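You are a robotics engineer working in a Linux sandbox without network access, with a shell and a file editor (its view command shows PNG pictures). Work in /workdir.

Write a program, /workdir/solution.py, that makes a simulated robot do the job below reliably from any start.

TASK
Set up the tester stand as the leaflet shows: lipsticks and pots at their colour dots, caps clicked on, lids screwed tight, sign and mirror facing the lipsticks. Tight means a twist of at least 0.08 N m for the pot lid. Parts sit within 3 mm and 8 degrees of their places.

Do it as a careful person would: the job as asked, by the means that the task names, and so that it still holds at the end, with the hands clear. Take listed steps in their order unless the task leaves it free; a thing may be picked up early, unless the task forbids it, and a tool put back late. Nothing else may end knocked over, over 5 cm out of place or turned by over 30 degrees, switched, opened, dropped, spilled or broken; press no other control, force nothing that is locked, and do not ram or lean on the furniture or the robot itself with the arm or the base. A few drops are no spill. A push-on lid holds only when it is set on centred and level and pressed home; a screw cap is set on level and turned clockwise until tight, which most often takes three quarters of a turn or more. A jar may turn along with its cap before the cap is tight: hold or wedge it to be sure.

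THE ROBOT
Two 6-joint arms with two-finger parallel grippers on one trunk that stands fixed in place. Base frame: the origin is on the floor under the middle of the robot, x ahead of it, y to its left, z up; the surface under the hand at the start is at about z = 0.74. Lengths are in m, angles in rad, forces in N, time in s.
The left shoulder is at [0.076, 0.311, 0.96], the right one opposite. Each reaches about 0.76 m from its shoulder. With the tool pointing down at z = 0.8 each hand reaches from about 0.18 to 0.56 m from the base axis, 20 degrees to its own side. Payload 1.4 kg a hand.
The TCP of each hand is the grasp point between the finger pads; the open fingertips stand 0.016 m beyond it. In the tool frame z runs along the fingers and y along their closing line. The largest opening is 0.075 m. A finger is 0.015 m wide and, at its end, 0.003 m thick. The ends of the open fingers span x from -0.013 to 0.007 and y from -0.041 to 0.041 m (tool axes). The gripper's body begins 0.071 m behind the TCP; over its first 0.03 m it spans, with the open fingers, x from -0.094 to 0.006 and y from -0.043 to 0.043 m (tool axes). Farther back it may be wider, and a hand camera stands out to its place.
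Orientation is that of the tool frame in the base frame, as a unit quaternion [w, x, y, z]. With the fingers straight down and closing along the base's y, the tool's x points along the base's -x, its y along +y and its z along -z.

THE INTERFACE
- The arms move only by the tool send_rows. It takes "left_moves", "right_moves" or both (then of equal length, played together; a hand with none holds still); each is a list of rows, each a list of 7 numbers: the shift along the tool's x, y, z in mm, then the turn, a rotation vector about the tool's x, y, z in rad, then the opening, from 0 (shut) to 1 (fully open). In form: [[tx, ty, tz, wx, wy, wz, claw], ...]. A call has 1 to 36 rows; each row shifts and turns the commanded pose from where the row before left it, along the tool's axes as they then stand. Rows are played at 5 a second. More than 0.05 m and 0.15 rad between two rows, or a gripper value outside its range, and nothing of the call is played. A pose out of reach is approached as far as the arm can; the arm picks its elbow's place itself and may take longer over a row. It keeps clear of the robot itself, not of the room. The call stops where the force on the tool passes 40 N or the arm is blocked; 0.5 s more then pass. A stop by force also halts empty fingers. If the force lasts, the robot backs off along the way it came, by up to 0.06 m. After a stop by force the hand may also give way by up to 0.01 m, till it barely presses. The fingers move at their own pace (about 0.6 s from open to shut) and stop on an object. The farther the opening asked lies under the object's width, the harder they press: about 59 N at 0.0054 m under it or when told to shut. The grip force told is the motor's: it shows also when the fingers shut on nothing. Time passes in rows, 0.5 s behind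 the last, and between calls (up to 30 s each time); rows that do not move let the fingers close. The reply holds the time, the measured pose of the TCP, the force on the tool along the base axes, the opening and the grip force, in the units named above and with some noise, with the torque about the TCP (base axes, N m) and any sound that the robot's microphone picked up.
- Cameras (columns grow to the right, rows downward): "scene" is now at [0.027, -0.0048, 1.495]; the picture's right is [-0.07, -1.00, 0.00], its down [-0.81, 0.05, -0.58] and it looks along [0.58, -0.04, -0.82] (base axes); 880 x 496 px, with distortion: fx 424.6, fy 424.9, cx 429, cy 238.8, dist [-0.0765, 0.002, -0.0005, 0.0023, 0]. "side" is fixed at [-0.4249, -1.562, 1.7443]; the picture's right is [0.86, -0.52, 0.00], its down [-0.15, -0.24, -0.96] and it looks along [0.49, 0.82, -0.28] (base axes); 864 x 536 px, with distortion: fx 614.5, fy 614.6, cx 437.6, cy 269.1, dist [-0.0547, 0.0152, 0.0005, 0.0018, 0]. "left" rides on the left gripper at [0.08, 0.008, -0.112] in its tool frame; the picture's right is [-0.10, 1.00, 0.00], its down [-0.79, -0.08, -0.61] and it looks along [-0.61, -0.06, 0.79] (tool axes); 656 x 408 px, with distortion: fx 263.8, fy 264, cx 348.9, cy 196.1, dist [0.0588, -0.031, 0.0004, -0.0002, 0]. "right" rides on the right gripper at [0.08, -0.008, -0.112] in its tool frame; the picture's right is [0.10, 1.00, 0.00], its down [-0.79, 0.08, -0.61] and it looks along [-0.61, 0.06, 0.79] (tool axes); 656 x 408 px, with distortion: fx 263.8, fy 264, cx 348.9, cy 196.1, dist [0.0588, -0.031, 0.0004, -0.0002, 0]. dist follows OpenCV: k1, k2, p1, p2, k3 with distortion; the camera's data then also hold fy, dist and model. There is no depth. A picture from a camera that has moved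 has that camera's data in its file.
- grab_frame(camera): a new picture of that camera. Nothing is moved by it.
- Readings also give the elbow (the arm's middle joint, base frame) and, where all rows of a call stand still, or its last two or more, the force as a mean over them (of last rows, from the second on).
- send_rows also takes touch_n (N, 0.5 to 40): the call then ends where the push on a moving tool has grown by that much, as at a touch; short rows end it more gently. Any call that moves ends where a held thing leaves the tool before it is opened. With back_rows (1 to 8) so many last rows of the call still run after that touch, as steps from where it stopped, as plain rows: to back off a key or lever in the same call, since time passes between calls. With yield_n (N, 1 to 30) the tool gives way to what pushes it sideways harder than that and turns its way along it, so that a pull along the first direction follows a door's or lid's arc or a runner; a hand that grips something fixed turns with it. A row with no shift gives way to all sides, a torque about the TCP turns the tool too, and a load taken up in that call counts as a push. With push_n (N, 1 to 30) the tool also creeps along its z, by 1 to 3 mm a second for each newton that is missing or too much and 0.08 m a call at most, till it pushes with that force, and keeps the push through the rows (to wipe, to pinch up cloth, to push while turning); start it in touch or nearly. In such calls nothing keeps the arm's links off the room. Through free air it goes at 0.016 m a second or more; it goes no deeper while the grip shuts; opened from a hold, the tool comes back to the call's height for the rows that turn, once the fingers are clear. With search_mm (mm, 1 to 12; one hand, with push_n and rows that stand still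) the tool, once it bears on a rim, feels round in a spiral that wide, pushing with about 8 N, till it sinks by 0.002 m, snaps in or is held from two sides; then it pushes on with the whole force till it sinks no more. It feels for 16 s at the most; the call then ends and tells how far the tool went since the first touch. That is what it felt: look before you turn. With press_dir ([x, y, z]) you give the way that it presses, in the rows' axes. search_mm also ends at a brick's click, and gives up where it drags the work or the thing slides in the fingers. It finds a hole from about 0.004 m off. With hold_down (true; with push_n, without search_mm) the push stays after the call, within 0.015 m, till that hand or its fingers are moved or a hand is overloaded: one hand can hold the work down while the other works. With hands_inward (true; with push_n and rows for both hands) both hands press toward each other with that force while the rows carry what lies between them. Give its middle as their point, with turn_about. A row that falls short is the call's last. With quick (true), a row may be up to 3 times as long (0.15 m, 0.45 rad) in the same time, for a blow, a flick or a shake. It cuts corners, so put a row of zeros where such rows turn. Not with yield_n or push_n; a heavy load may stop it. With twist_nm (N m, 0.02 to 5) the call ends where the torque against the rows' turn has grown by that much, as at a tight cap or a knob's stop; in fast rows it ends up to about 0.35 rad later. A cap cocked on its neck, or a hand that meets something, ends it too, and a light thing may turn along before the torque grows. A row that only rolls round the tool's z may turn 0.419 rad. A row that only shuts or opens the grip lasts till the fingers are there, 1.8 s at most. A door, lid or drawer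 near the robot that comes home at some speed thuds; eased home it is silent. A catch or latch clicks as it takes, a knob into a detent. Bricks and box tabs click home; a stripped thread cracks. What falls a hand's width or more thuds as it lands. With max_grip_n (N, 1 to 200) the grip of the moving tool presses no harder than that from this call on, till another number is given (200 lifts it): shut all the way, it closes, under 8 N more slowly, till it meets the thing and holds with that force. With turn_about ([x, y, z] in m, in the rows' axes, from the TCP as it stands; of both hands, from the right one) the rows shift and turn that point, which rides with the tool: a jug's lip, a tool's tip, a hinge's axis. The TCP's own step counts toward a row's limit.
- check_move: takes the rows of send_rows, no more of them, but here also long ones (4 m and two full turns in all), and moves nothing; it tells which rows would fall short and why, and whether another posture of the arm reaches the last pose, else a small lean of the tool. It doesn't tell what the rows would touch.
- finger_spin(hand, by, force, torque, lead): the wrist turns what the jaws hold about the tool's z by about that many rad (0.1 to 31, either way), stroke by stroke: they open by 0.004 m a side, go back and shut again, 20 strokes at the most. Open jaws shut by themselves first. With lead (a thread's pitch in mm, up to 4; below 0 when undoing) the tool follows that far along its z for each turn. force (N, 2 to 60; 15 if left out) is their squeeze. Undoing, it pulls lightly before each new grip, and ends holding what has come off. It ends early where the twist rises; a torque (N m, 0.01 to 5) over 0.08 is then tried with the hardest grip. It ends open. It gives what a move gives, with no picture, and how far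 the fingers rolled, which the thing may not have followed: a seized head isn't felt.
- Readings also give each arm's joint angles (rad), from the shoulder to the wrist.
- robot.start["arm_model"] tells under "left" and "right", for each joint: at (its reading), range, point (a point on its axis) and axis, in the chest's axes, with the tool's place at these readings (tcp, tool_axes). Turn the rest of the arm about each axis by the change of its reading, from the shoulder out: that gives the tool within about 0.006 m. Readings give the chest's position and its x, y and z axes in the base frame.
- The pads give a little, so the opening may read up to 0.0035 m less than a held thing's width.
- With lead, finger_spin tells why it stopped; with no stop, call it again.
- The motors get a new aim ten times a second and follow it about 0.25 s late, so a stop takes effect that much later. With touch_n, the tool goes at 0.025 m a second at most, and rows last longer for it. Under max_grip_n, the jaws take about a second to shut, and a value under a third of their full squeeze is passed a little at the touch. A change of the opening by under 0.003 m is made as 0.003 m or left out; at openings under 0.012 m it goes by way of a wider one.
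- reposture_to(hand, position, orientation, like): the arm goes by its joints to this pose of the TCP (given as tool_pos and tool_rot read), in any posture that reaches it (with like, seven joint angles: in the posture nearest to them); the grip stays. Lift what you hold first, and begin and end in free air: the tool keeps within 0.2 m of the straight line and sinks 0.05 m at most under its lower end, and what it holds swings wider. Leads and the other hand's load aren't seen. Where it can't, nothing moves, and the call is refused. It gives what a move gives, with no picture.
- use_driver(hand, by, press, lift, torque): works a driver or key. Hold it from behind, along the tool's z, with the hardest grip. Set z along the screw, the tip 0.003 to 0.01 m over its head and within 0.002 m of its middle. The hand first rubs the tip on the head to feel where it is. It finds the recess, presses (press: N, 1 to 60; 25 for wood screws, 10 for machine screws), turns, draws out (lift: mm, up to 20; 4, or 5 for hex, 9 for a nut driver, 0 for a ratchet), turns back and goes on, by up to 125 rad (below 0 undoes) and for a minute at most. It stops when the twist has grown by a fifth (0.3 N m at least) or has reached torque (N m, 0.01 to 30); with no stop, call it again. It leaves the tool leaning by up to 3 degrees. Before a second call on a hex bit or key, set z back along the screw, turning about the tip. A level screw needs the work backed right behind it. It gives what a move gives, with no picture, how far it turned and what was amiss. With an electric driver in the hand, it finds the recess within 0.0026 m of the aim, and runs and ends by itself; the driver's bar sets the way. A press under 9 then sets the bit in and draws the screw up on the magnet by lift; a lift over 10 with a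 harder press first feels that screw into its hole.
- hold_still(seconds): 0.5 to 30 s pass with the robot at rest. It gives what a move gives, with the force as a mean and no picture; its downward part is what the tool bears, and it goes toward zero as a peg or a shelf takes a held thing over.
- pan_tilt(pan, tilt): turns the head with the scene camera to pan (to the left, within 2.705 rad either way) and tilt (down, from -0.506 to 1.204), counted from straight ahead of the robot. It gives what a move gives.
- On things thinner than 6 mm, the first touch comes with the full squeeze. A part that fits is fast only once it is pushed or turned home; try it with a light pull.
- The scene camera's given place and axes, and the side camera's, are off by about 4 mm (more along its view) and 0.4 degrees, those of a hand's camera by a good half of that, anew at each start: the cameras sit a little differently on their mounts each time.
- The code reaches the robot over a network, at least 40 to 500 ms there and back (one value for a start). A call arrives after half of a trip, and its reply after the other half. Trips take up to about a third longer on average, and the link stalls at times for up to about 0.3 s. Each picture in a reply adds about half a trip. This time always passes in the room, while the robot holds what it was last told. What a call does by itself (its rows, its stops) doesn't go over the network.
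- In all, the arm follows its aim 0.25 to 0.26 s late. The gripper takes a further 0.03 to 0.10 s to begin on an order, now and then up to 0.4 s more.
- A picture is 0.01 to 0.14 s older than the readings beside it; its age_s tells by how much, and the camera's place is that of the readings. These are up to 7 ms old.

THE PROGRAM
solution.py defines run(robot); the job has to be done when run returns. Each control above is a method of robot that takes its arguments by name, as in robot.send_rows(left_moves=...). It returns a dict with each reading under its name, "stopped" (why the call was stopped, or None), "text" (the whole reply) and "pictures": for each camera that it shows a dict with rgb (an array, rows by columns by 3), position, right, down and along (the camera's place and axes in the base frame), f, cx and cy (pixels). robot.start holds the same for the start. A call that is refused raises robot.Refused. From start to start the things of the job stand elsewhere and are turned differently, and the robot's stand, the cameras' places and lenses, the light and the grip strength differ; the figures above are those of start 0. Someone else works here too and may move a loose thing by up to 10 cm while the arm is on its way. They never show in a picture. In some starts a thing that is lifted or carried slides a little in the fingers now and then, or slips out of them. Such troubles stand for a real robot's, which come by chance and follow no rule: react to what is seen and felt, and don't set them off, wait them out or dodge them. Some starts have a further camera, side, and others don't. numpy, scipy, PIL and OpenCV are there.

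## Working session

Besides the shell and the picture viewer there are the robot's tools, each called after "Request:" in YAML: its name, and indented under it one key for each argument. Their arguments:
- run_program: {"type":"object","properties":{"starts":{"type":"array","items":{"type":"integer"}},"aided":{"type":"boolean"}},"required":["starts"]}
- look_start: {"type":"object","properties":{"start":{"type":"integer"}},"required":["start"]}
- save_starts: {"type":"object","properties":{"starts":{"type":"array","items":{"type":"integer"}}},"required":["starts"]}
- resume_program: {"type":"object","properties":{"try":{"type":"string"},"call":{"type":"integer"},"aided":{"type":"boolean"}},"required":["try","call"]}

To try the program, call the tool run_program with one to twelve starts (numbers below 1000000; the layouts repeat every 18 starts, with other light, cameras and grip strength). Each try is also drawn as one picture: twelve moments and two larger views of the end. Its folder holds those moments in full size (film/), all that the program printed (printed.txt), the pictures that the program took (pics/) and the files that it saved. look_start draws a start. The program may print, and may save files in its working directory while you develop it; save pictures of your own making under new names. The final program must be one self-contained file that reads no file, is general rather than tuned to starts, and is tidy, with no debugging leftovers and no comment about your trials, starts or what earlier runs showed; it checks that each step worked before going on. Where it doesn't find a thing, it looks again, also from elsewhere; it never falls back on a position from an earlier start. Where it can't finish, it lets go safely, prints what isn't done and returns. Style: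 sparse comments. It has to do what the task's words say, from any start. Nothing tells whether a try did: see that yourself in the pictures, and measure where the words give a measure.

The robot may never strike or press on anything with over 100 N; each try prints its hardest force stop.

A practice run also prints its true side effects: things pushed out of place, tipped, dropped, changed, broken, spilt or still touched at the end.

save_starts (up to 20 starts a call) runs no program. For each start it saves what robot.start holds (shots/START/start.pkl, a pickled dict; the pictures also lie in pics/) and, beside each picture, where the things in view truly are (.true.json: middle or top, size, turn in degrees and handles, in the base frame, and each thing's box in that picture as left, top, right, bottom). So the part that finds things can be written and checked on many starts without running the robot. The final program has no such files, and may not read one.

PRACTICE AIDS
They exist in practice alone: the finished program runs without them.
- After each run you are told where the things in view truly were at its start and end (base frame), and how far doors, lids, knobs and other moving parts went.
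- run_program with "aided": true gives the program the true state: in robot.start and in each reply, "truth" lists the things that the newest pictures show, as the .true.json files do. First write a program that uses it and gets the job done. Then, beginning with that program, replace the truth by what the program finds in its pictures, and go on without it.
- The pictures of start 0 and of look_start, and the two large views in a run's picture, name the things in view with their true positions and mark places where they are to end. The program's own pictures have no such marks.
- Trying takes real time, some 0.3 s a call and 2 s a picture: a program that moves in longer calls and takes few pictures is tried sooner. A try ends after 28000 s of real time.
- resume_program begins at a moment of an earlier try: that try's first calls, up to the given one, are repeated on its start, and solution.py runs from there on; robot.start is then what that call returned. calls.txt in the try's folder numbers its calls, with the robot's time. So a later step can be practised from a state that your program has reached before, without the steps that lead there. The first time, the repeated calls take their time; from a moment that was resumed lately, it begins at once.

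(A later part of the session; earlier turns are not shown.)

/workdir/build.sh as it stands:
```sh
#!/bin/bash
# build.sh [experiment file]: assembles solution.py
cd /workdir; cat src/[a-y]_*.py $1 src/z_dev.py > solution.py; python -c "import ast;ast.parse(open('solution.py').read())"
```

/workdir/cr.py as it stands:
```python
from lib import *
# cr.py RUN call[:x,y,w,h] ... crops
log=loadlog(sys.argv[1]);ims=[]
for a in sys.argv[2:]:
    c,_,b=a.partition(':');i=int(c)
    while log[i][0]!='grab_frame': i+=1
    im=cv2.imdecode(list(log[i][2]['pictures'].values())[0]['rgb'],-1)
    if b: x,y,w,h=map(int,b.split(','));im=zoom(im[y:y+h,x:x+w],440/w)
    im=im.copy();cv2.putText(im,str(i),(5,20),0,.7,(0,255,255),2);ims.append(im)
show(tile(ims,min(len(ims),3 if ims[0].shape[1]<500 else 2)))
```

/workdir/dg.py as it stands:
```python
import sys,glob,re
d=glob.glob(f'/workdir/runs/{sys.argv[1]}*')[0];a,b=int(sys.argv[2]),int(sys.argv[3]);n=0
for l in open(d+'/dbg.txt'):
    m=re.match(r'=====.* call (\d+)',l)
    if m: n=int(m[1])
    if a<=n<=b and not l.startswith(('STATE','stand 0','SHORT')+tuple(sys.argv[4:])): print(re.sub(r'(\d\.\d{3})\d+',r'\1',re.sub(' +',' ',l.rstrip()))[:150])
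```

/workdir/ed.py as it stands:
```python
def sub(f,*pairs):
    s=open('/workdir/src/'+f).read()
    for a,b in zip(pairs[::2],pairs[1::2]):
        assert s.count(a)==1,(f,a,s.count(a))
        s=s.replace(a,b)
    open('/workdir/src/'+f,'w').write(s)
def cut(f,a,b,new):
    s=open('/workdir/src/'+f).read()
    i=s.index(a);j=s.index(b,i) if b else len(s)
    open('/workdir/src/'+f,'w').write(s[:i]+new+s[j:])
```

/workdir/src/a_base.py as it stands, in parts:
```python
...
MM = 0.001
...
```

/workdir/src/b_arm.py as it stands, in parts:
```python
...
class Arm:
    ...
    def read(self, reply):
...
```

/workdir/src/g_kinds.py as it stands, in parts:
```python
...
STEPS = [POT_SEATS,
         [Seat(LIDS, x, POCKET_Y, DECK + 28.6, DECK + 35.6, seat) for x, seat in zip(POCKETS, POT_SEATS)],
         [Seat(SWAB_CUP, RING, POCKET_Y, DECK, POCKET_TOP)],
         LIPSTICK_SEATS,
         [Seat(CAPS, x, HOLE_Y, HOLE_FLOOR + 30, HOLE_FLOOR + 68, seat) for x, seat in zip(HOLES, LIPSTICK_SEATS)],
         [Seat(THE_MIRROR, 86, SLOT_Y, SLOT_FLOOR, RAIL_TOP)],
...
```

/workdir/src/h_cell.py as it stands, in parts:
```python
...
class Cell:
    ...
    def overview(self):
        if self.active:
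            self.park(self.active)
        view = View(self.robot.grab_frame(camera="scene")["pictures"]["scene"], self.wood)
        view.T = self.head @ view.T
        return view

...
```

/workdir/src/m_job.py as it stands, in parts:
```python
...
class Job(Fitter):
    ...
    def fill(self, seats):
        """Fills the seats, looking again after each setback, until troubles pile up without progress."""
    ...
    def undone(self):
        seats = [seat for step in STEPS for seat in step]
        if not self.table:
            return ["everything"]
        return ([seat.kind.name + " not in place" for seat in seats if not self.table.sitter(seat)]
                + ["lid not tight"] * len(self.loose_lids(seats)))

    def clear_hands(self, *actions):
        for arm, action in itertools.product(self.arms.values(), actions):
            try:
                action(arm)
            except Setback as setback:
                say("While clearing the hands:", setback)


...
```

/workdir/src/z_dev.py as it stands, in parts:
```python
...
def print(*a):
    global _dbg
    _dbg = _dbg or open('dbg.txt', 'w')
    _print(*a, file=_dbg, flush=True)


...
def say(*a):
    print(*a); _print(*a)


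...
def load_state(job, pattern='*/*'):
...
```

```bash
cd /workdir && python dg.py 056_start98 900 950 | head -30; python cr.py 056_start98 901 904 906 908 1214 1220; cat src/i_plan.py
```

```text
===== pink lipstick left call 900 1690.6
spot 1 pink lipstick 0.54 0.54 [-1. -1. 0.] 0
take pink lipstick 1.93 False lean -90.0 skew 0.0 0.029 0.039
sharpen 0.5 0.92 [-0.684 -0.404 0.051]
sharpen 0.5 0.85 [ 0.278 0.307 -0.077]
miss [ 0.7 0.6 0.3 -3.1 3.3 -15.2]
width 0.017 17.1
Setback: the grip missed the pink lipstick
SETBACK call 912
found sign 0.62 [0.652 0.192 0.796 ] [0. 0. 1.] False
found pink lipstick 0.51 [0.446 0.058 0.749] [-0.89 -0.46 0. ] False
found cap 0.86 [0.596 0.233 0.756] [0.78 0.62 0. ] False
found cap 0.76 [0.604 0.061 0.75 ] [-0.91 -0.41 0. ] False
found cap 0.73 [0.586 0.273 0.767] [0. 0. 1.] False
found cap 0.69 [0.585 0.167 0.767] [0. 0. 1.] False
found cap 0.65 [0.525 0.112 0.767] [0. 0. 1.] False
===== pink lipstick left call 950 1800.6
spot 1 pink lipstick 0.56 0.56 [0. 1. 0.] 0
take pink lipstick 3.13 False lean -90.0 skew 0.0 0.029 0.039
sharpen 0.52 1.0 [-0.146 0.140 0.087]
sharpen 0.52 0.98 [-0.447 -0.239 -0.3 ]
miss [ 0.7 0.8 0.4 -1.8 -0.2 -13. ]
width 0.017 17.1
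Setback: the grip missed the pink lipstick
SETBACK call 962
NOTE hole [0.28 0.3 0.74]
NOTE hole [0.28 0.4 0.74]
found sign 0.52 [0.651 0.192 0.796 ] [0. 0. 1.] False
found pink lipstick 0.52 [0.446 0.059 0.749] [-0.89 -0.46 0. ] False
found cap 0.78 [0.595 0.233 0.756] [0.78 0.62 0. ] False
# ---------------------------------------------------------------- choosing grasps

SPINS = np.radians(np.arange(0, 360, 10))


class Grasp:
    """The tool's pose on a part when it closes (G), and once the pads have turned the part square to them."""

    def __init__(self, height, width, R, cost=0.0, skew=np.zeros(3), depth=6, aside=np.zeros(3)):
        lower = max(depth * -R[2, 2] + 6 * abs(R[2, 0]) - 6, 0)
        self.pad = (height + lower) * MM * EZ + aside
        self.square = frame(self.pad - R[:, 2] * (16 - depth) * MM, R)
        self.G = frame(self.pad, rot(skew)) @ frame(-self.pad) @ self.square
        self.height, self.width, self.cost, self.skew = height * MM, width * MM, cost, norm(skew)
        self.opening = round(self.width + 0.014 + 0.02 * self.skew, 3)
        self.key = (height, width, *R[2].round(2))


def side_grasps(kind, holds, leans):
    for (height, width), lean in itertools.product(holds, np.radians(leans)):
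        for spin in SPINS[::9] if 35 < width < 36 else SPINS:
            yield height, width, rot(spin * EZ) @ pointing(0, lean), 0.1 * kind.holds.index((height, width))


def edge_grasps(ways):
    """The same grasps with the front edge of the pads, for a part that stands against a wall."""
    for height, width, axes, cost in ways:
        yield height, width, axes, cost + 0.3, np.zeros(3), 6, -3.5 * MM * axes[:, 0]


def cramped_grasps(kind, R):
    """Grasps on a lying part that are shallow or askew, and those from end to end."""
    leans = [*range(-140, -39, 10), *range(40, 141, 10)]
    ends = [(kind.shape.size[2] / MM / 2, kind.shape.size[2] / MM, rot(spin * EZ) @ rot(np.pi / 2 * EY) @ rot(roll * EZ), 0.3)
            for spin in SPINS for roll in (np.pi / 2, -np.pi / 2)] if kind is CAPS else []
    for height, width, axes, cost in [*side_grasps(kind, kind.holds, leans), *ends]:
        if R[2] @ axes[:, 2] < -0.54 and abs(R[2] @ axes[:, 1]) < 0.4:
            for skew, depth in itertools.product((0, -0.2, 0.2) + (-0.45, 0.45) * bool(width < 40), (6, 3.5)):
                yield height, width, axes, cost + 1.5 * abs(skew) + 0.1 * (6 - depth), R[2] * skew, depth
                if width > 40 and depth < 6:
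                    yield height, width, axes, cost + 1.5 * abs(skew) + 0.8, R[2] * skew, depth, R[2] * 0.005


def plate_grasps(kind):
    """A plate is pinched near enough to one end for the camera to see it; at a slant if an upright hand falls short."""
    for lean, spin, slant in itertools.product(np.radians(range(-10, 11, 5)), (0, np.pi), np.radians(range(-32, 33, 2))):
        aside = -np.cos(spin) * max(kind.shape.size[0] / 2 - 0.055, 0)
        yield 87, 4, rot(spin * EZ) @ pointing(0, lean), 4 * abs(slant) + 2 * abs(lean), slant * EX, 6, aside * EX


def way_out(T):
    return unit(EZ - T[:3, 2])


def awkwardness(arm, T):
    """What a pose costs for its lean, its roll and its nearness to the joints' ends; None if out of reach."""
    q = arm.joints(T) if T[2, 2] < -0.54 else None
    if q is None or arm.joints(shifted(T, 0.018 * EZ)) is None:
        return None
    margin = min((q - Q_LOW).min(), (Q_HIGH - q).min())
    return (np.arccos(min(-T[2, 2], 1)) + 0.15 * abs(q[5]) + 0.1 * abs(q[4] - np.pi / 2) + 4 * max(0.08 - margin, 0)
            + max(1.05 - q[2], 0) + 3 * max(0.8 - q[2], 0))


class Planner:
    """Finds a grasp that works where a part lies and where it is to go."""

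    def __init__(self, table, arm, part):
        self.table, self.arm, self.part, self.kind = table, arm, part, part.kind
        self.obstacles = table.obstacles(part)

    def tightness(self, T, opening, obstacles):
        """What a pose and the way to it cost for want of room; None if the hand does not fit."""
        points = apply(T, hand_points(opening))
        over = points[:, 2] - level(self.table.mats, points)
        if over.min() < 1.5 * MM or over[hand_points(opening)[:, 2] < -0.02].min() < 6 * MM:
            return None
        gap = 0.009
        for back in (0, 0.012, 0.028, 0.05):
            gap = min(gap, clearance(points + way_out(T) * back, obstacles, 0.009))
            if gap < self.table.margin:
                return None
        q, over = self.arm.joints(T), self.arm.joints(shifted(T, 0.07 * EZ))
        room = min(self.arm.room(q), self.arm.room(q if over is None else over))
        if room < 0.015 or clearance(apply(self.arm.model(np.r_[q[:5], 0], 0), WRIST_POINTS), obstacles) < 0.012:
            return None
        return 14000 * (0.009 - gap) ** 2 + 25 * (0.05 - room) + 1.2 * self.table.failed_at(T)

    def landing(self, grasp, goals, obstacles):
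        """The cost and the pose of the best of the goals for a part held in this way."""
        options = [(awkwardness(self.arm, goal @ grasp.square), goal) for goal in goals]
        best = None
        for cost, goal in sorted((pair for pair in options if pair[0] is not None), key=lambda pair: pair[0])[:14]:
            if best and best[0] < cost + 0.05:
                break
            tight = self.tightness(goal @ grasp.square, round(grasp.width + 0.009, 3), obstacles)
            if tight is not None and (not best or cost + tight < best[0]):
                best = cost + tight, goal
        return best

    def transfer(self, T, ways, goals, obstacles):
        """The cheapest of cost, grasp and goal for the part at T; goals gives the poses to try for a grasp."""
        grasps = [Grasp(*way) for way in ways if T[2, :3] @ way[2][:, 2] < -0.54]
        options = [(awkwardness(self.arm, T @ grasp.G), grasp) for grasp in grasps]
        options = sorted(((cost + grasp.cost, grasp) for cost, grasp in options if cost is not None), key=lambda pair: pair[0])
        best, landings = None, {}
        for cost, grasp in options:
            key = grasp.key, self.kind in HOLDERS and grasp.square[1, 1] > 0
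            if best and best[0] < cost + min(landing[0] for landing in landings.values() if landing) + 0.05:
                break
            if landings.get(key, True) is None:
                continue
            tight = self.tightness(T @ grasp.G, grasp.opening, self.obstacles)
            if tight is None or tight > 0.3:
                narrow = self.tightness(T @ grasp.G, round(grasp.opening - 0.006, 3), self.obstacles)
                if narrow is not None and (tight is None or narrow + 0.2 < tight):
                    tight, grasp.opening = narrow + 0.2, round(grasp.opening - 0.006, 3)
            if tight is None:
                continue
            if T is self.part.T:
                tight += 0.6 * (1 - self.table.in_sight(self.part, (T @ grasp.G @ self.arm.mount)[:3, 3]))
                tight -= 600 * clearance(apply(T @ grasp.G, hand_points(grasp.width)), self.obstacles, 0.001) - 0.6
            if key not in landings:
                landings[key] = self.landing(grasp, goals(grasp), obstacles)
            if landings[key] and (not best or cost + tight + landings[key][0] < best[0]):
                best = cost + tight + landings[key][0], grasp
        landing = best and self.landing(best[1], goals(best[1]), obstacles)
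        return landing and (*best, landing[1])

    def to_seat(self, seat):
        kind = self.kind
        spins = [0] if kind in HOLDERS else SPINS[::2] if kind.shape.round else SPINS[::9]
        ways = plate_grasps(kind) if kind in HOLDERS else side_grasps(kind, kind.holds[:1], range(-kind.lean, kind.lean + 1, 5))
        beneath = seat.beneath and self.table.sitter(seat.beneath)

        def goals(grasp):
            return [self.table.stand @ seat.T @ upright(0, 0, seat.depth - seat.reach(grasp), spin) for spin in spins]

        return self.transfer(self.part.T, ways, goals, self.table.obstacles(self.part, beneath))

    def free_spots(self):
        spots = [np.array([x, -self.arm.side * y, TABLE]) for x in (0.35, 0.31, 0.39, 0.27) for y in (0.3, 0.25, 0.35, 0.2, 0.41)]
        obstacles = self.obstacles + [solid(mat, MAT.size) for mat in self.table.mats]
        return sorted(spots, key=lambda p: -round(clearance(p[None] + 0.005 * EZ, obstacles, 0.075), 2))[:3]

    def to_upright(self, T):
        goals = [upright(*p, spin) for p in self.free_spots() for spin in SPINS[::2]]
        ways = list(side_grasps(self.kind, self.kind.holds, range(-20 if T[2, 2] > 0.9 else -50, 56, 5)))
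        ways += list(edge_grasps(ways)) if self.table.margin < 0 and T is self.part.T else []
        return self.transfer(T, ways, lambda grasp: goals, self.obstacles)

    def lying_poses(self):
        """Poses in which the part may be laid down near the robot, and whether it can be stood up from there."""
        shape, known = self.kind.shape, self.table.handy
        for spot, turn in itertools.product(self.free_spots(), (120, -120, 180, 100, -100, 145, -145, 60, -60, 25, -25)):
            R = attitude(heading(spot - self.arm.base) + np.radians(turn), np.pi / 2)
            T, key = posed(shape, spot + shape.height(R) * EZ, R), (*shape.size, *spot, turn)
            if key not in known:
                known[key] = abs(turn) > 90 and bool(self.to_upright(T))
            yield T, known[key]

    def to_lying(self):
        plain = list(side_grasps(self.kind, self.kind.holds, [*range(-140, -49, 10), *range(50, 141, 10)]))
        for wanted, ways in itertools.product((True, False), (plain, list(cramped_grasps(self.kind, self.part.T[:3, :3])))):
            poses = [T for T, handy in self.lying_poses() if handy == wanted]
            found = self.transfer(
                self.part.T, ways, lambda grasp: [T @ upright(0, 0, 0, -heading(grasp.square[:3, 2])) for T in poses],
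                self.obstacles)
            if found:
                return found[0] + 1.5 * (not wanted), *found[1:]
        return None

    def plan(self, seat):
        """The next move of the part toward its seat: cost, grasp, goal, and whether that is the seat."""
        blocked = self.table.blocked(seat, self.part)
        if blocked and not self.table.on_stand(self.part):
            return None
        found = None if blocked else self.to_seat(seat)
        if found:
            return *found, True
        if self.kind not in HOLDERS:
            found = self.to_upright(self.part.T)
            if self.part.T[2, 2] < 0.9 and (not found or found[0] > 2.6):
                lying = self.to_lying()
                found = lying if not found or lying and lying[0] < found[0] and self.part.T[0, 3] > 0.42 else found
        return found and (found[0] + 1, *found[1:], False)
```

View /workdir/v/a.png

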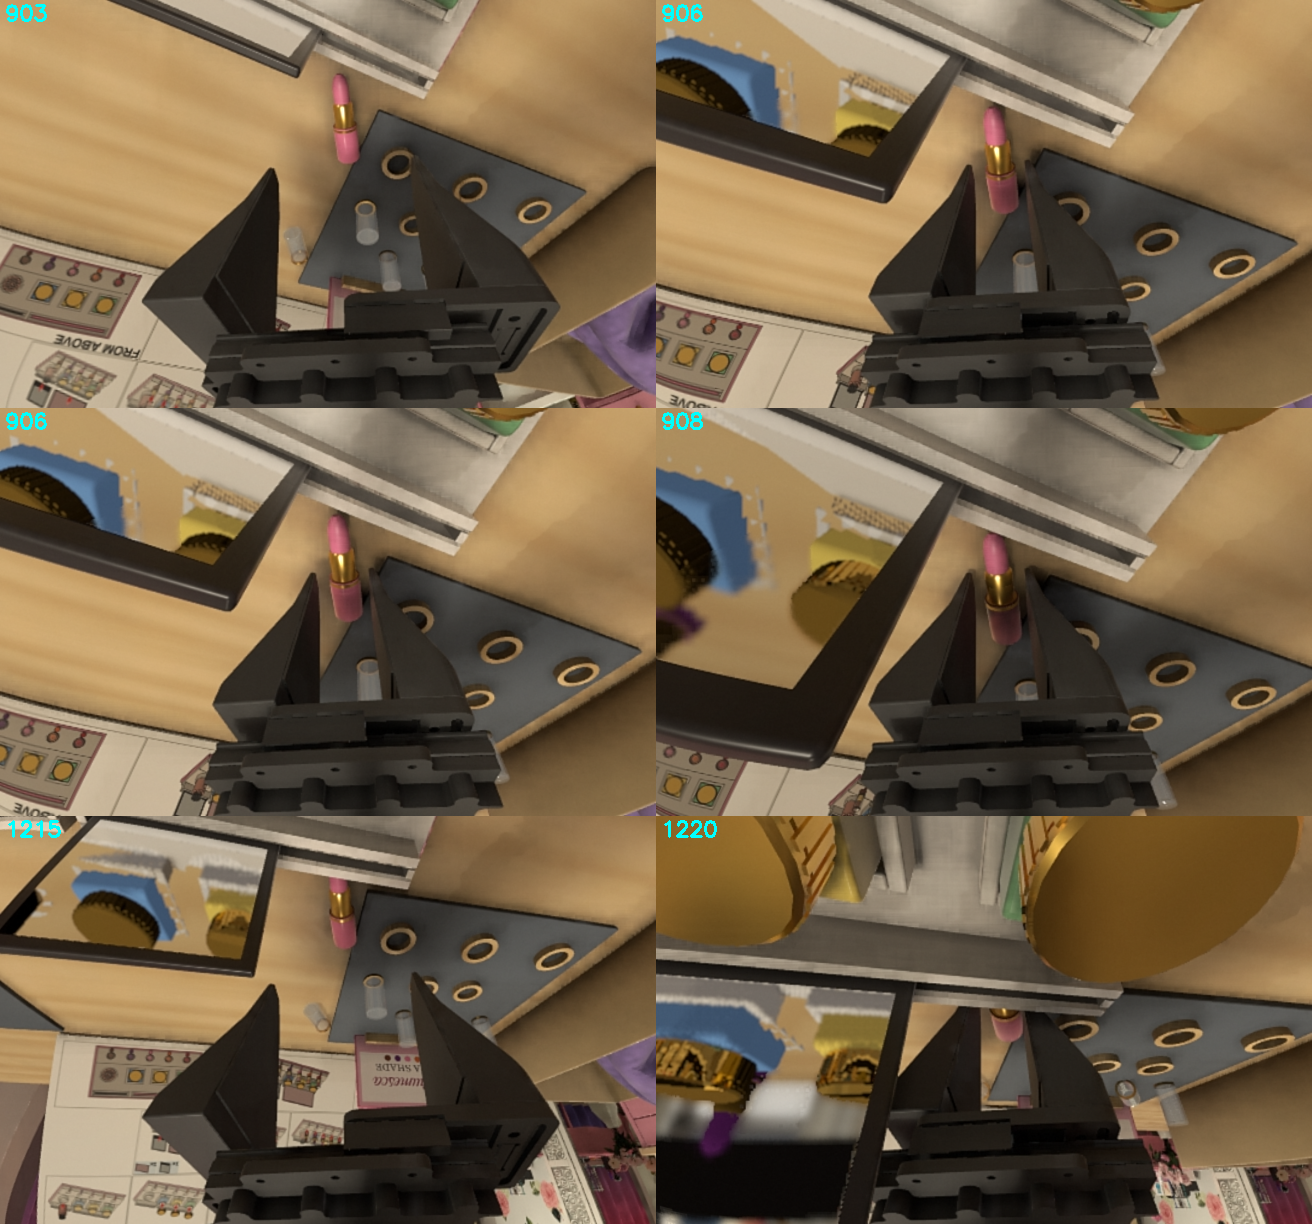

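```bash
cd /workdir && sed -n 1,60p src/g_kinds.py; grep -n -A6 "^def lipstick" src/e_parts.py; grep -n -B1 -A12 "^def hand_points" src/f_space.py; grep -n -A6 "def failed_at" src/g_kinds.py; cat runs/04[4-8]_start*/dbg.txt runs/056*/dbg.txt | grep -A5 "^take .*lipstick.* 0.029 " | grep "^take\|^width" | paste - - | awk '{print $5, "lean",$7,"skew",$9,"w",$NF}' | sort | uniq -c | sort -k4,4n | head -90
```

```text
# ---------------------------------------------------------------- the parts and their places

class Kind:
    """A sort of part. Holds are pairs of height and width in mm; only the first serves to seat it."""

    def __init__(self, name, shape, hand, holds, squeeze, lean, clue=None, tilts=None, count=1):
        self.name, self.shape, self.hand, self.holds, self.squeeze = name, shape, hand, holds, squeeze
        self.lean, self.clue, self.tilts, self.count = lean, clue, tilts, count


POTS = [Kind(shade + " pot", pot(shade), "right", [(23, 35.6), (12, 35.6), (34, 29)], 30, 30,
             (shade, [0.025], None), (0, 90, 180))
        for shade in ("green", "yellow", "blue")]
LIDS = Kind("lid", LID, "right", [(10, 34.6), (4, 34.6), (0.5, 34.6)], 20, 0, ("gold", [0.016], None), (0, 90), 3)
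SWAB_CUP = Kind("swab cup", CUP, "right", [(36, 32.8), (26, 32.8), (44, 32.8), (13, 32.8)], 30, 30, ("copper", [0.027], None),
                (0, 50, 90))
LIPSTICKS = [Kind(shade + " lipstick", lipstick(shade), "left", [(23, 18.6), (15, 18.6), (39, 14.6)], 20, 30,
                  ("gold", [0.013, 0.042], shade), (0, 30, 60, 90))
             for shade in ("red", "orange", "pink", "purple", "brown")]
CAPS = Kind("cap", CAP, "left", [(28, 20), (20, 20), (35, 20)], 14, 20, ("clear", [0.017, 0.049], None), (0, 90, 180), 5)
THE_MIRROR = Kind("mirror", MIRROR, "right", [], 200, 30)
THE_SIGN = Kind("sign", SIGN, "left", [], 200, 30)
KINDS = [THE_MIRROR, THE_SIGN, *POTS, SWAB_CUP, LIDS, *(LIPSTICKS[i] for i in (0, 2, 3, 1, 4)), CAPS]
LEAST_SCORE = 0.3
# what is fixed on the mats, in their own frames: the plates' holders and the lipsticks' hoops
HOLDERS = {THE_SIGN: (0, (0, 0.089, 0.006)), THE_MIRROR: (1, (0.044, 0.089, 0.006))}
HOOPS = np.array([(25, -36, 6), (-25, -36, 6), (75, -96, 6), (0, -96, 6), (-75, -96, 6)]) * MM


def kinds_for(arm):
    return [kind for kind in KINDS if kind.hand == arm.name]


class Seat:
    """A place in the stand's frame, with the height at which a part's foot first meets it."""

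    def __init__(self, kind, x, y, floor, rim, beneath=None):
        self.kind, self.beneath = kind, beneath
        self.T, self.depth = frame(np.array([x, y, floor]) * MM), (rim - floor) * MM

    def reach(self, grasp):
        """How deep the part goes in before the fingers have to let go."""
        return self.depth if self.beneath else min(self.depth, grasp.height - 9 * MM)


HOLE_FLOOR, SLOT_FLOOR = 10, 20
POT_SEATS = [Seat(kind, x, POCKET_Y, DECK, POCKET_TOP) for kind, x in zip(POTS, POCKETS)]
LIPSTICK_SEATS = [Seat(kind, x, HOLE_Y, HOLE_FLOOR, STEP_TOP) for kind, x in zip(LIPSTICKS, HOLES)]
STEPS = [POT_SEATS,
         [Seat(LIDS, x, POCKET_Y, DECK + 28.6, DECK + 35.6, seat) for x, seat in zip(POCKETS, POT_SEATS)],
         [Seat(SWAB_CUP, RING, POCKET_Y, DECK, POCKET_TOP)],
         LIPSTICK_SEATS,
         [Seat(CAPS, x, HOLE_Y, HOLE_FLOOR + 30, HOLE_FLOOR + 68, seat) for x, seat in zip(HOLES, LIPSTICK_SEATS)],
         [Seat(THE_MIRROR, 86, SLOT_Y, SLOT_FLOOR, RAIL_TOP)],
         [Seat(THE_SIGN, -48, SLOT_Y, SLOT_FLOOR, RAIL_TOP)]]
SPARE_SLOT = Seat(THE_MIRROR, -20, SLOT_Y, SLOT_FLOOR, RAIL_TOP)


class Part:
    def __init__(self, kind, T, seat=None):
202:def lipstick(shade):
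203-    return Shape((CIRCLE, [(0, 0, shade), (7.8, 0, shade), (9.3, 1.5, shade), (9.3, 26.6, "gold"), (9.4, 29, shade),
204-                           (9.3, 30, "open"), (7.4, 30, "gold"), (7.4, 48, "open"), (5.7, 48, shade), (5.7, 60, shade),
205-                           (4.85, 64.5, shade), (2, 68, shade), (0, 68)]))
206-
207-
208-def pot(shade):
32-@functools.lru_cache(32)
33:def hand_points(opening):
34-    """Points on the surface of the fingers, the gripper's body and the camera, in the tool frame."""
35-    points = []
36-    for z in np.array([16, 10, 3, -4, -12, -20, -28, -37, -47, -56]) * MM:
37-        back, thick = (np.interp(-z, -FINGER[:, 0], FINGER[:, i]) for i in (1, 2))
38-        for x in np.linspace(back, FINGER_FRONT, int((FINGER_FRONT - back) / 0.011) + 2):
39-            points += [(x, side * (opening / 2 + y), z) for side in (-1, 1) for y in (0, thick)]
40-    points += itertools.product(np.linspace(-0.094, 0.006, 8), np.linspace(-0.046, 0.046, 8), (-0.06,))
41-    points += itertools.product(np.linspace(-0.096, 0.008, 6), (-0.05, 0, 0.05), (-0.075, -0.095))
42-    points += itertools.product((-0.096, -0.07, -0.015), (-0.025, 0, 0.025), (-0.115, -0.15))
43-    points += itertools.product((0.07, 0.087, 0.104), (-0.02, 0, 0.02), (-0.104, -0.136))
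44-    points += [(x, 0, -0.118) for x in (0.01, 0.03, 0.05)]
45-    return np.array(points)
135:    def failed_at(self, T, turn=0.4):
136-        """How often a try has failed with the tool near this pose."""
137-        return sum(norm((T - F)[:3, 3]) < 0.035 and norm(rotvec(T[:3, :3].T @ F[:3, :3])) <= turn for F in self.failures)
138-
139-    def on_stand(self, part):
140-        return (np.abs(apply(inv(self.stand), part.middle())[:2]) < STAND.size[:2] / 2).all()
141-
      1 pink lean 1.93 skew lean w 0.039
      1 pink lean 3.13 skew lean w 0.039
      1 pink lean 3.4 skew lean w 0.039
      1 orange lean 3.78 skew lean w 0.039
      1 pink lean 4.33 skew lean w 0.039
      1 orange lean 5.0 skew lean w 0.039
      1 pink lean 5.53 skew lean w 0.039
      1 pink lean 6.72 skew lean w 0.039
      1 pink lean 7.67 skew lean w 0.039
      1 False lean 55.0 skew 0.0 w 15.9
      1 False lean 55.0 skew 0.0 w 16.0
      1 False lean 55.0 skew 0.0 w 16.4
      1 False lean 55.0 skew 0.0 w 17.0
      1 False lean 55.0 skew 0.0 w 17.8
      1 False lean 55.0 skew 0.0 w 18.7
      1 False lean 55.0 skew 0.0 w 19.0
      1 False lean 55.0 skew 0.0 w 19.5
      2 False lean 55.0 skew 0.0 w 0.039
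```

```bash
cd /workdir && python - <<'E'
import glob,re
for f in sorted(glob.glob('runs/0[345]*_start*/dbg.txt')):
    L=open(f).read().split('\n')
    for i,l in enumerate(L):
        if l.startswith('take') and 'lipstick' in l and l.endswith(' 0.039'):
            nxt=[x for x in L[i+1:i+12] if x.startswith(('width','Setback'))][:2]
            print(f.split('/')[1],l[5:],'|',' | '.join(nxt)[:70])
E
python dg.py 056_start92 420 510 | head -70
```

```text
040_start11 orange lipstick 4.02 False lean 55.0 skew 0.0 0.029 0.039 | width 0.0137 16.2
040_start11 red lipstick 3.34 False lean 55.0 skew 0.0 0.029 0.039 | width 0.0139 16.1
040_start11 red lipstick 3.34 False lean 55.0 skew 0.0 0.029 0.039 | width 0.0137 16.2
040_start8 pink lipstick 5.17 False lean 55.0 skew 0.0 0.029 0.039 | width 0.0139 16.6
040_start8 pink lipstick 3.2 False lean 55.0 skew 0.0 0.029 0.039 | width 0.0139 16.7
041_start31 brown lipstick 4.12 False lean 55.0 skew 0.0 0.029 0.039 | width 0.0138 18.9
041_start31 orange lipstick 3.92 False lean 55.0 skew 0.0 0.029 0.039 | width 0.0138 19.6
041_start35 orange lipstick 2.31 False lean -70.0 skew 0.0 0.029 0.039 | width 0.0137 18.4
041_start35 orange lipstick 3.31 False lean 55.0 skew 0.0 0.029 0.039 | width 0.0135 16.0
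041_start35 orange lipstick 3.29 False lean 55.0 skew 0.0 0.029 0.039 | width 0.0137 17.7
042_start4 orange lipstick 3.96 False lean -45.0 skew 0.0 0.029 0.039 | width 0.0138 15.7
042_start4 orange lipstick 3.94 False lean -45.0 skew 0.0 0.029 0.039 | width 0.0138 15.5
043_start4 orange lipstick 3.43 False lean 55.0 skew 0.0 0.029 0.039 | width 0.0138 15.9
043_start4 brown lipstick 3.63 False lean 55.0 skew 0.0 0.029 0.039 | width 0.0138 16.4
043_start4 purple lipstick 3.63 False lean 55.0 skew 0.0 0.029 0.039 | width 0.0138 15.6
043_start4 red lipstick 3.33 False lean 55.0 skew 0.0 0.029 0.039 | width 0.0138 15.6
043_start7 orange lipstick 2.34 False lean -90.0 skew 0.0 0.029 0.039 | width 0.0178 18.2
043_start7 brown lipstick 3.26 False lean 55.0 skew 0.0 0.029 0.039 | width 0.0138 17.6
043_start7 purple lipstick 3.19 False lean 55.0 skew 0.0 0.029 0.039 | width 0.0136 18.3
044_start44 pink lipstick 3.8 False lean 55.0 skew 0.0 0.029 0.039 | width 0.0138 16.4
045_start47 orange lipstick 4.14 False lean 55.0 skew 0.0 0.029 0.039 | width 0.0138 15.9
045_start49 brown lipstick 4.13 False lean 55.0 skew 0.0 0.029 0.039 | width 0.0137 18.4
045_start49 orange lipstick 4.01 False lean 55.0 skew 0.0 0.029 0.039 | width 0.0139 17.5
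045_start50 orange lipstick 5.0 False lean 0.0 skew 0.0 0.029 0.039 | width 0.0177 16.7
045_start50 orange lipstick 3.78 False lean 55.0 skew 0.0 0.029 0.039 | width 0.0138 16.9
045_start53 orange lipstick 3.31 False lean 55.0 skew 0.0 0.029 0.039 | width 0.0139 19.5
045_start53 orange lipstick 3.27 False lean 55.0 skew 0.0 0.029 0.039 | width 0.0139 17.8
047_start62 pink lipstick 2.38 False lean -90.0 skew 0.0 0.023 0.039 | width 0.0 14.8
047_start62 pink lipstick 3.79 False lean 55.0 skew 0.0 0.029 0.039 | width 0.0139 16.0
047_start71 orange lipstick 3.31 False lean 55.0 skew 0.0 0.029 0.039 | width 0.0136 19.0
048_start65 orange lipstick 4.15 False lean 55.0 skew 0.0 0.029 0.039 | width 0.0139 17.0
048_start67 brown lipstick 4.13 False lean 55.0 skew 0.0 0.029 0.039 | width 0.0136 18.7
048_start67 orange lipstick 4.02 False lean 55.0 skew 0.0 0.029 0.039 | width 0.0136 17.7
056_start101 orange lipstick 3.35 False lean 55.0 skew 0.0 0.029 0.039 | width 0.0134 15.9
056_start98 pink lipstick 1.93 False lean -90.0 skew 0.0 0.029 0.039 | width 0.0177 17.1 | Setback: the grip missed the pink lipstick
056_start98 pink lipstick 3.13 False lean -90.0 skew 0.0 0.029 0.039 | width 0.0177 17.1 | Setback: the grip missed the pink lipstick
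056_start98 pink lipstick 4.33 False lean -90.0 skew 0.0 0.029 0.039 | width 0.0178 16.3 | Setback: the grip missed the pink lipstick
056_start98 pink lipstick 5.53 False lean -90.0 skew 0.0 0.029 0.039 | width 0.0176 16.6 | Setback: the grip missed the pink lipstick
056_start98 pink lipstick 6.72 False lean -90.0 skew 0.0 0.029 0.039 | width 0.0179 16.9 | Setback: the grip missed the pink lipstick
056_start98 pink lipstick 7.67 False lean -90.0 skew 0.0 0.029 0.039 | width 0.0179 16.4 | Setback: the grip missed the pink lipstick
056_start98 pink lipstick 4.13 False lean -70.0 skew 0.0 0.023 0.039 | width 0.0136 16.0
056_start98 pink lipstick 3.4 False lean 55.0 skew 0.0 0.029 0.039 | width 0.0138 16.6
===== swab cup right call 420 890.8
spot 1 swab cup 0.4 0.4 [ 0. -2. 0.] 0
take swab cup 1.88 True lean 30.0 skew 0.0 0.047 0.036
sharpen 0.41 1.0 [0.771 0.820 0.147]
sharpen 0.33 1.0 [ 0.173 -0.266 0.095]
miss [-3.4 -0.2 -0.2 4.6 -6.3 3.6]
sharpen 0.33 1.0 [ 0.204 0.329 -0.005]
sharpen 0.39 1.0 [-0.822 -0.445 0.007]
miss [ 0.9 -0.2 -0.4 1.9 -2.5 3.8]
width 0.032 27.7
hold 0.25 [-0.3 0. 0.1 -0. 0. 0. ]
 tip 0.15 [-0.9 -0.5 0. ] 0.0
hold 0.34 [ 0.8 -0. -0.3 0. -0. -0. ]
 touch [6.2 5.7 3.5] [ 92. -142. -3.] [-1.4 -0.7 6.9] 0.032
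 shoved [10.8 8. 1.5] [ 105. -152. -3.] [-1.8 1.6 7.8] 0.032
RETRY
 tip 0.15 [0.9 0.5 0. ] 0.0
hold 0.23 [-0.4 0. 0.1 -0. -0.7 0. ]
 touch [-0.7 2.1 3.9] [-61. 122. -0.] [-0.8 -1.8 8. ] 0.032
 shoved [11.5 15. -3.3] [-13. 79. 9.] [-1.2 0.2 1.8] 0.032
RETRY
 tip 0.16 [-0.9 -0.5 0. ] 0.0
hold 0.22 [ 0.2 0. -0. 0. 0.8 -0. ]
 touch [12.5 13.8 3. ] [ 108. -155. 16.] [-0.5 1.6 3.9] 0.032
 shoved [12.2 13.5 0.1] [ 110. -151. 22.] [0.5 2.7 2.7] 0.032
RETRY
 tip 0.16 [ 0.5 -0.9 0. ] 0.0
hold 0.24 [-0.1 -0. -0. -0.1 -0.1 0. ]
 touch [ 3.5 10.5 6.3] [173. 61. 14.] [-1.4 1. 5.9] 0.032
NOTE slid
 shoved [ 9. 13.5 -1.4] [165. 37. 3.] [-0.8 2.8 7.9] 0.032
RETRY
 tip 0.16 [-0.5 0.9 0. ] 0.0
hold 0.34 [-0. -0. 0. -0. 0.3 0. ]
 touch [ 7.3 -2.8 0.5] [-124. -90. 3.] [-2. 0.7 5.8] 0.032
 shoved [ 8.4 10.2 -1.7] [-66. -89. 46.] [0.4 0. 2.7] 0.032
RETRY
Setback: the swab cup does not go in
 tip 0.16 [-0.9 -0.5 0. ] 0.0
hold 0.29 [-0.2 0. 0.1 0.1 -0.3 -0. ]
 touch [8.6 2.3 2.4] [ 85. -155. -1.] [-1.7 -0.7 5.2] 0.032
 shoved [9.9 5.9 1.8] [ 94. -167. -3.] [-0.6 -1. 7.7] 0.032
RETRY
 tip 0.16 [0.9 0.5 0. ] 0.0
hold 0.31 [ 0.5 -0. -0.2 -0.2 -0.3 0.1]
 touch [-2.9 -1.1 0.3] [-72. 129. -5.] [1.1 0.4 3.9] 0.032
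 shoved [30.8 18.9 1. ] [ 0. 18. 1.] [1.3 1.4 3.3] 0.032
RETRY
 tip 0.16 [-0.9 -0.5 0. ] 0.0
hold 0.31 [-0.7 0. 0.3 0.1 0.4 -0.1]
 touch [11. 6.8 1.7] [ 92. -147. 1.] [ 0.1 -0.8 4.1] 0.032
 shoved [11.3 8.2 1.3] [ 98. -151. 4.] [-0.7 0.1 6.1] 0.032
RETRY
 tip 0.16 [ 0.5 -0.9 0. ] 0.0
hold 0.32 [ 0.2 -0. -0. 0. -0.1 -0. ]
 touch [2. 5.6 2.5] [148. 62. 8.] [ 0.8 -0.4 5. ] 0.032
 shoved [5.9 8.5 0.9] [142. 39. 12.] [-0.6 1.5 6.4] 0.032
RETRY
 tip 0.16 [-0.5 0.9 0. ] 0.0
hold 0.29 [ 0.8 0. -0.4 0.1 -0.4 -0. ]
 touch [ 5.4 -4.4 1.1] [-129. -92. -1.] [ 0.5 -0.5 2.3] 0.032
 shoved [ 8.2 10.3 -1.8] [-73. -95. 21.] [0.2 0.4 3.5] 0.032
RETRY
Setback: the swab cup does not go in
Setback: the swab cup does not go in
SETBACK call 502
down [ 2. -1.2 1.1 -2.7 -9.5 -2.4]
found mirror 0.49 [ 0.654 -0.394 0.796 ] [0. 0. 1.] False
found swab cup 0.57 [ 0.353 -0.301 0.756] [1. 0.05 0. ] False
```

```bash
cd /workdir && grep -n "grasp.width - 0.004" old/v*/k_hand.py | sort -V | awk -F: '{k=$3 $4; if(k!=p) print $1": "k; p=k}' | cut -c1-200; python cr.py 056_start92 422 428:218,60,260,200 433:218,60,260,200 435:218,60,260,200 439:218,60,260,200 445:218,60,260,200 452:218,60,260,200 480:218,60,260,200 497:218,60,260,200
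```

```text
old/v38/k_hand.py:         if not max(grasp.width - 0.0045, 0.0015) < width < grasp.width + 0.002
old/v41/k_hand.py:         if not max(grasp.width - 0.0045, 0.0015) < width < grasp.width + (0.005 if grasp.width > 0.04 else 0.002)
```

View /workdir/v/a.png

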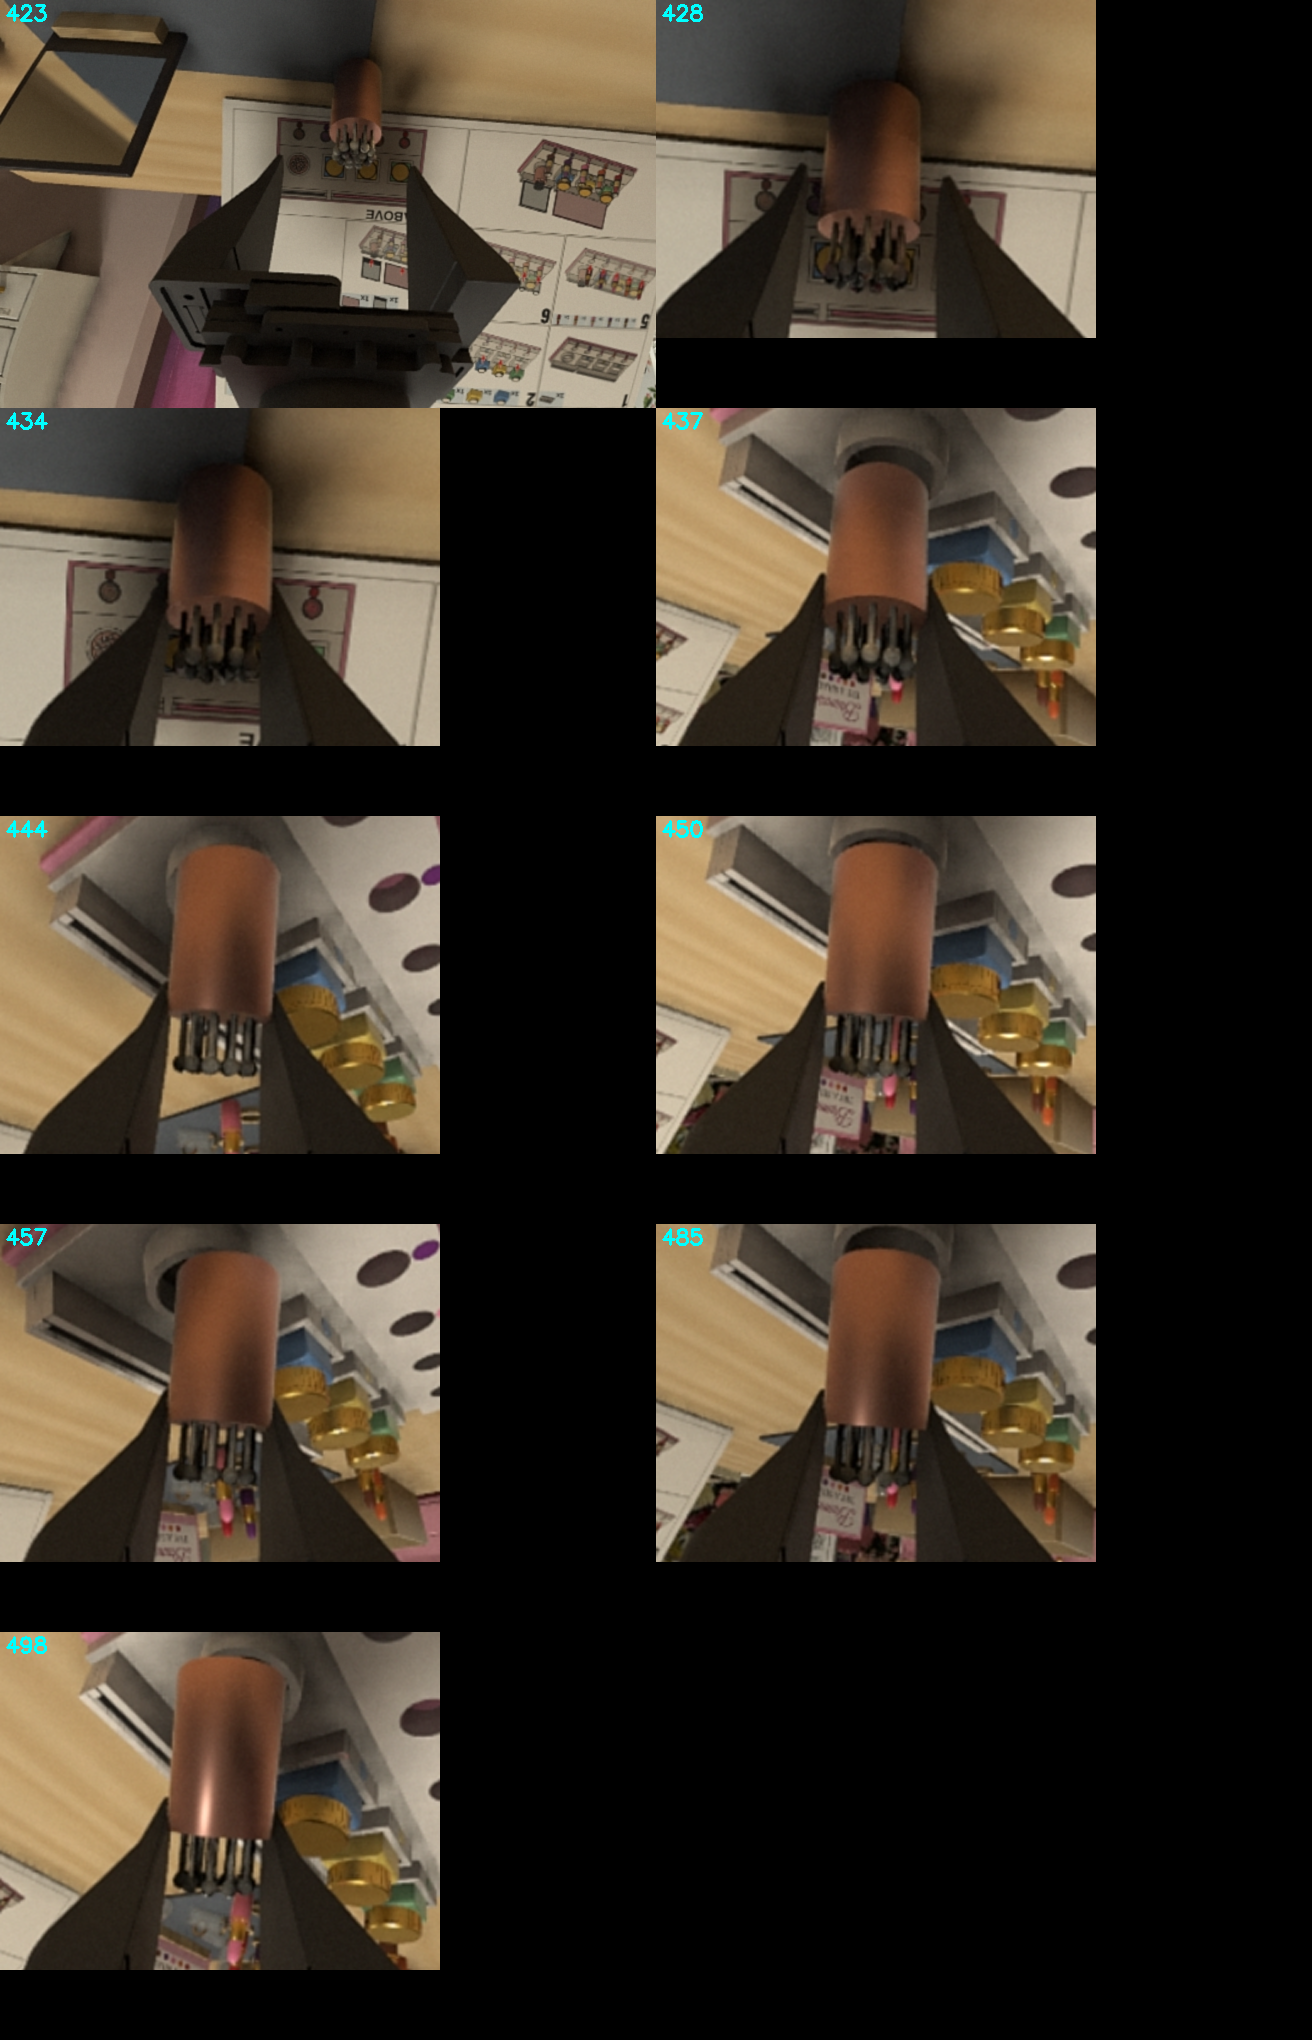

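```bash
cd /workdir && cat exp/e63.py; sed -n 80,140p src/z_dev.py; grep -n -B3 -A6 "grasp.width - 0.0045" src/k_hand.py; ls runs/056_start98/*.state | tr '\n' ' '
```

```text
def run(robot):
    job = Job(robot)
    load_state(job, '048_start57/c0326')
    t = job.table
    t.parts = [p for p in t.parts if p.kind is not POTS[1]] + [Part(POTS[1], t.stand @ POT_SEATS[1].T, POT_SEATS[1])]
    job.troubles, job.covering = 1, STEPS[1][1]
    job.look_again(STEPS[1][1:])
    say([bool(t.sitter(s)) for s in STEPS[0] + STEPS[1]])
    job.fill(STEPS[1])
    job.clear_hands(job.put_aside, job.park)
    say(job.undone())
    job.look_round(job.arms['right'], t.sitter(STEPS[1][1]), [job.arms['right'].look()])
    pickle.dump(dict(new=True, tight=[seats.index(s) for s in job.tight],
        arms={h: dict(x=a.x, lag=a.lag, command=a.command, opening=a.opening, q=a.q, width=a.width, sightings=job.sightings[a],
                      held=a.held and t.parts.index(a.held), hold=getattr(a, 'hold', None), grasped=getattr(a, 'grasped', None), aim=a.aim) for h, a in job.arms.items()},
        base=getattr(job, 'base', 0) + len(job.robot.log) - 1, active=job.active and job.active.name, head=job.head, stands=job.stands,
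        table={k: v for k, v in t.__dict__.items() if k != 'parts'},
        parts=[(p.kind.name, p.T, p.seat and seats.index(p.seat)) for p in t.parts]), open(name + '.state', 'wb'))
    print('STATE', name, 'call', getattr(job, 'base', 0) + len(job.robot.log) - 1, job.robot.clock)


def load_state(job, pattern='*/*'):
    import pickle, glob
    found = [(sum(norm(v['q'] - job.arms[h].q) for h, v in d['arms'].items()), f, d) for f in sorted(glob.glob('/workdir/runs/' + pattern + '.state'))[::-1] for d in [pickle.load(open(f, 'rb'))]]
    gap, f, d = min(found, key=lambda x: x[0])
    print('LOADED', f, gap)
    job.base = d.get('base', 0)
    seats = [s for step in STEPS for s in step] + [SPARE_SLOT]
    job.tight = {seats[i] for i in d.get('tight', ())}
    t = job.table = Table.__new__(Table)
    t.failures = []; t.handy = {}; t.margin = 2 * MM; t.__dict__.update(d['table']); t.parts = []
    for name, T, seat in d['parts']:
        if name == 'hoop': continue
        t.parts.append(Part([k for k in KINDS if k.name == name][0], T)); t.parts[-1].seat = None if seat is None else seats[seat]
    for h, v in d['arms'].items():
        a = job.arms[h]; a.tune(v['x']); job.sightings[a] = v['sightings']
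        a.lag, a.command, a.opening, a.q, a.width, a.hold = v['lag'] if d.get('new') else a.lag, v['command'], v['opening'], v['q'], v['width'], v['hold']
        a.grasped, a.aim = v.get('grasped'), v.get('aim', forward(a.side, a.command))
        a.held = None if v['held'] is None else t.parts[v['held']]
    job.active, job.head, job.stands = job.arms.get(d['active']), d['head'], d['stands']


_fit_shape, _fits = fit_shape, []


def fit_shape(shape, view, T, *a, **k):
    import pickle, inspect
    out = _fit_shape(shape, view, T, *a, **k)
    name = [x.name for x in KINDS if x.shape.bodies is shape.bodies][0]
    with open('fits.pkl', 'ab') as f:
        pickle.dump(dict(who=inspect.stack(0)[1].function, name=name, T0=T, T=out[0], call=_rec[0] and len(_rec[0].log) - 1,
                         view={k: v for k, v in view.__dict__.items() if k not in ('rgb', 'free')}, free=cv2.imencode('.png', view.free)[1]), f)
    return out
97-            self.draw_plate(arm, part.T @ grasp.G)
98-        width = arm.grip(0, part.kind.squeeze)
99-        print("width", width, arm.reply[arm.name + "_gripper_force"])
100:        if not max(grasp.width - 0.0045, 0.0015) < width < grasp.width + (0.005 if grasp.width > 0.04 else 0.002):
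101-            self.release(arm, min(grasp.opening, round(width + 0.014, 3)))
102-            raise Setback("the grip missed the " + part.kind.name)
103-        part.seat, arm.held, arm.span, arm.slipped = None, part, width, False
104-        arm.hold = twist(miss * (1, 0, 1, 0, 1, 0)) @ inv(grasp.square)
105-        up = unit(arm.pose()[2, :3] * (1, 0, 1))
106-        arm.grasped, arm.level = arm.hold, np.c_[np.cross(EY, up), EY, up]
runs/056_start98/c0113.state runs/056_start98/c0173.state runs/056_start98/c0256.state runs/056_start98/c0347.state runs/056_start98/c0578.state runs/056_start98/c0619.state runs/056_start98/c0698.state runs/056_start98/c0774.state runs/056_start98/c0792.state runs/056_start98/c0950.state runs/056_start98/c1005.state runs/056_start98/c1054.state runs/056_start98/c1109.state runs/056_start98/c1158.state runs/056_start98/c1213.state runs/056_start98/c1277.state runs/056_start98/c1294.state runs/056_start98/c1476.state runs/056_start98/c1513.state runs/056_start98/c1548.state 
```

```bash
cd /workdir && python - <<'E'
from ed import *
sub('k_hand.py','''        if not max(grasp.width - 0.0045, 0.0015) < width < grasp.width + (0.005 if grasp.width > 0.04 else 0.002):
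''','''        widest = max([grasp.width] + [across * MM for _, across in part.kind.holds])
        if not max(grasp.width - 0.0045, 0.0015) < width < widest + (0.005 if widest > 0.04 else 0.002):
''')
E
cat > exp/e64.py <<'E'


def run(robot):
    job = Job(robot)
    load_state(job, '056_start98/c0950')
    job.table.failures = []
    job.fill(STEPS[3])
    job.clear_hands(job.put_aside, job.park)
    say(job.undone())
    job.overview()
E
./build.sh exp/e64.py
```

```text
(no output)
```

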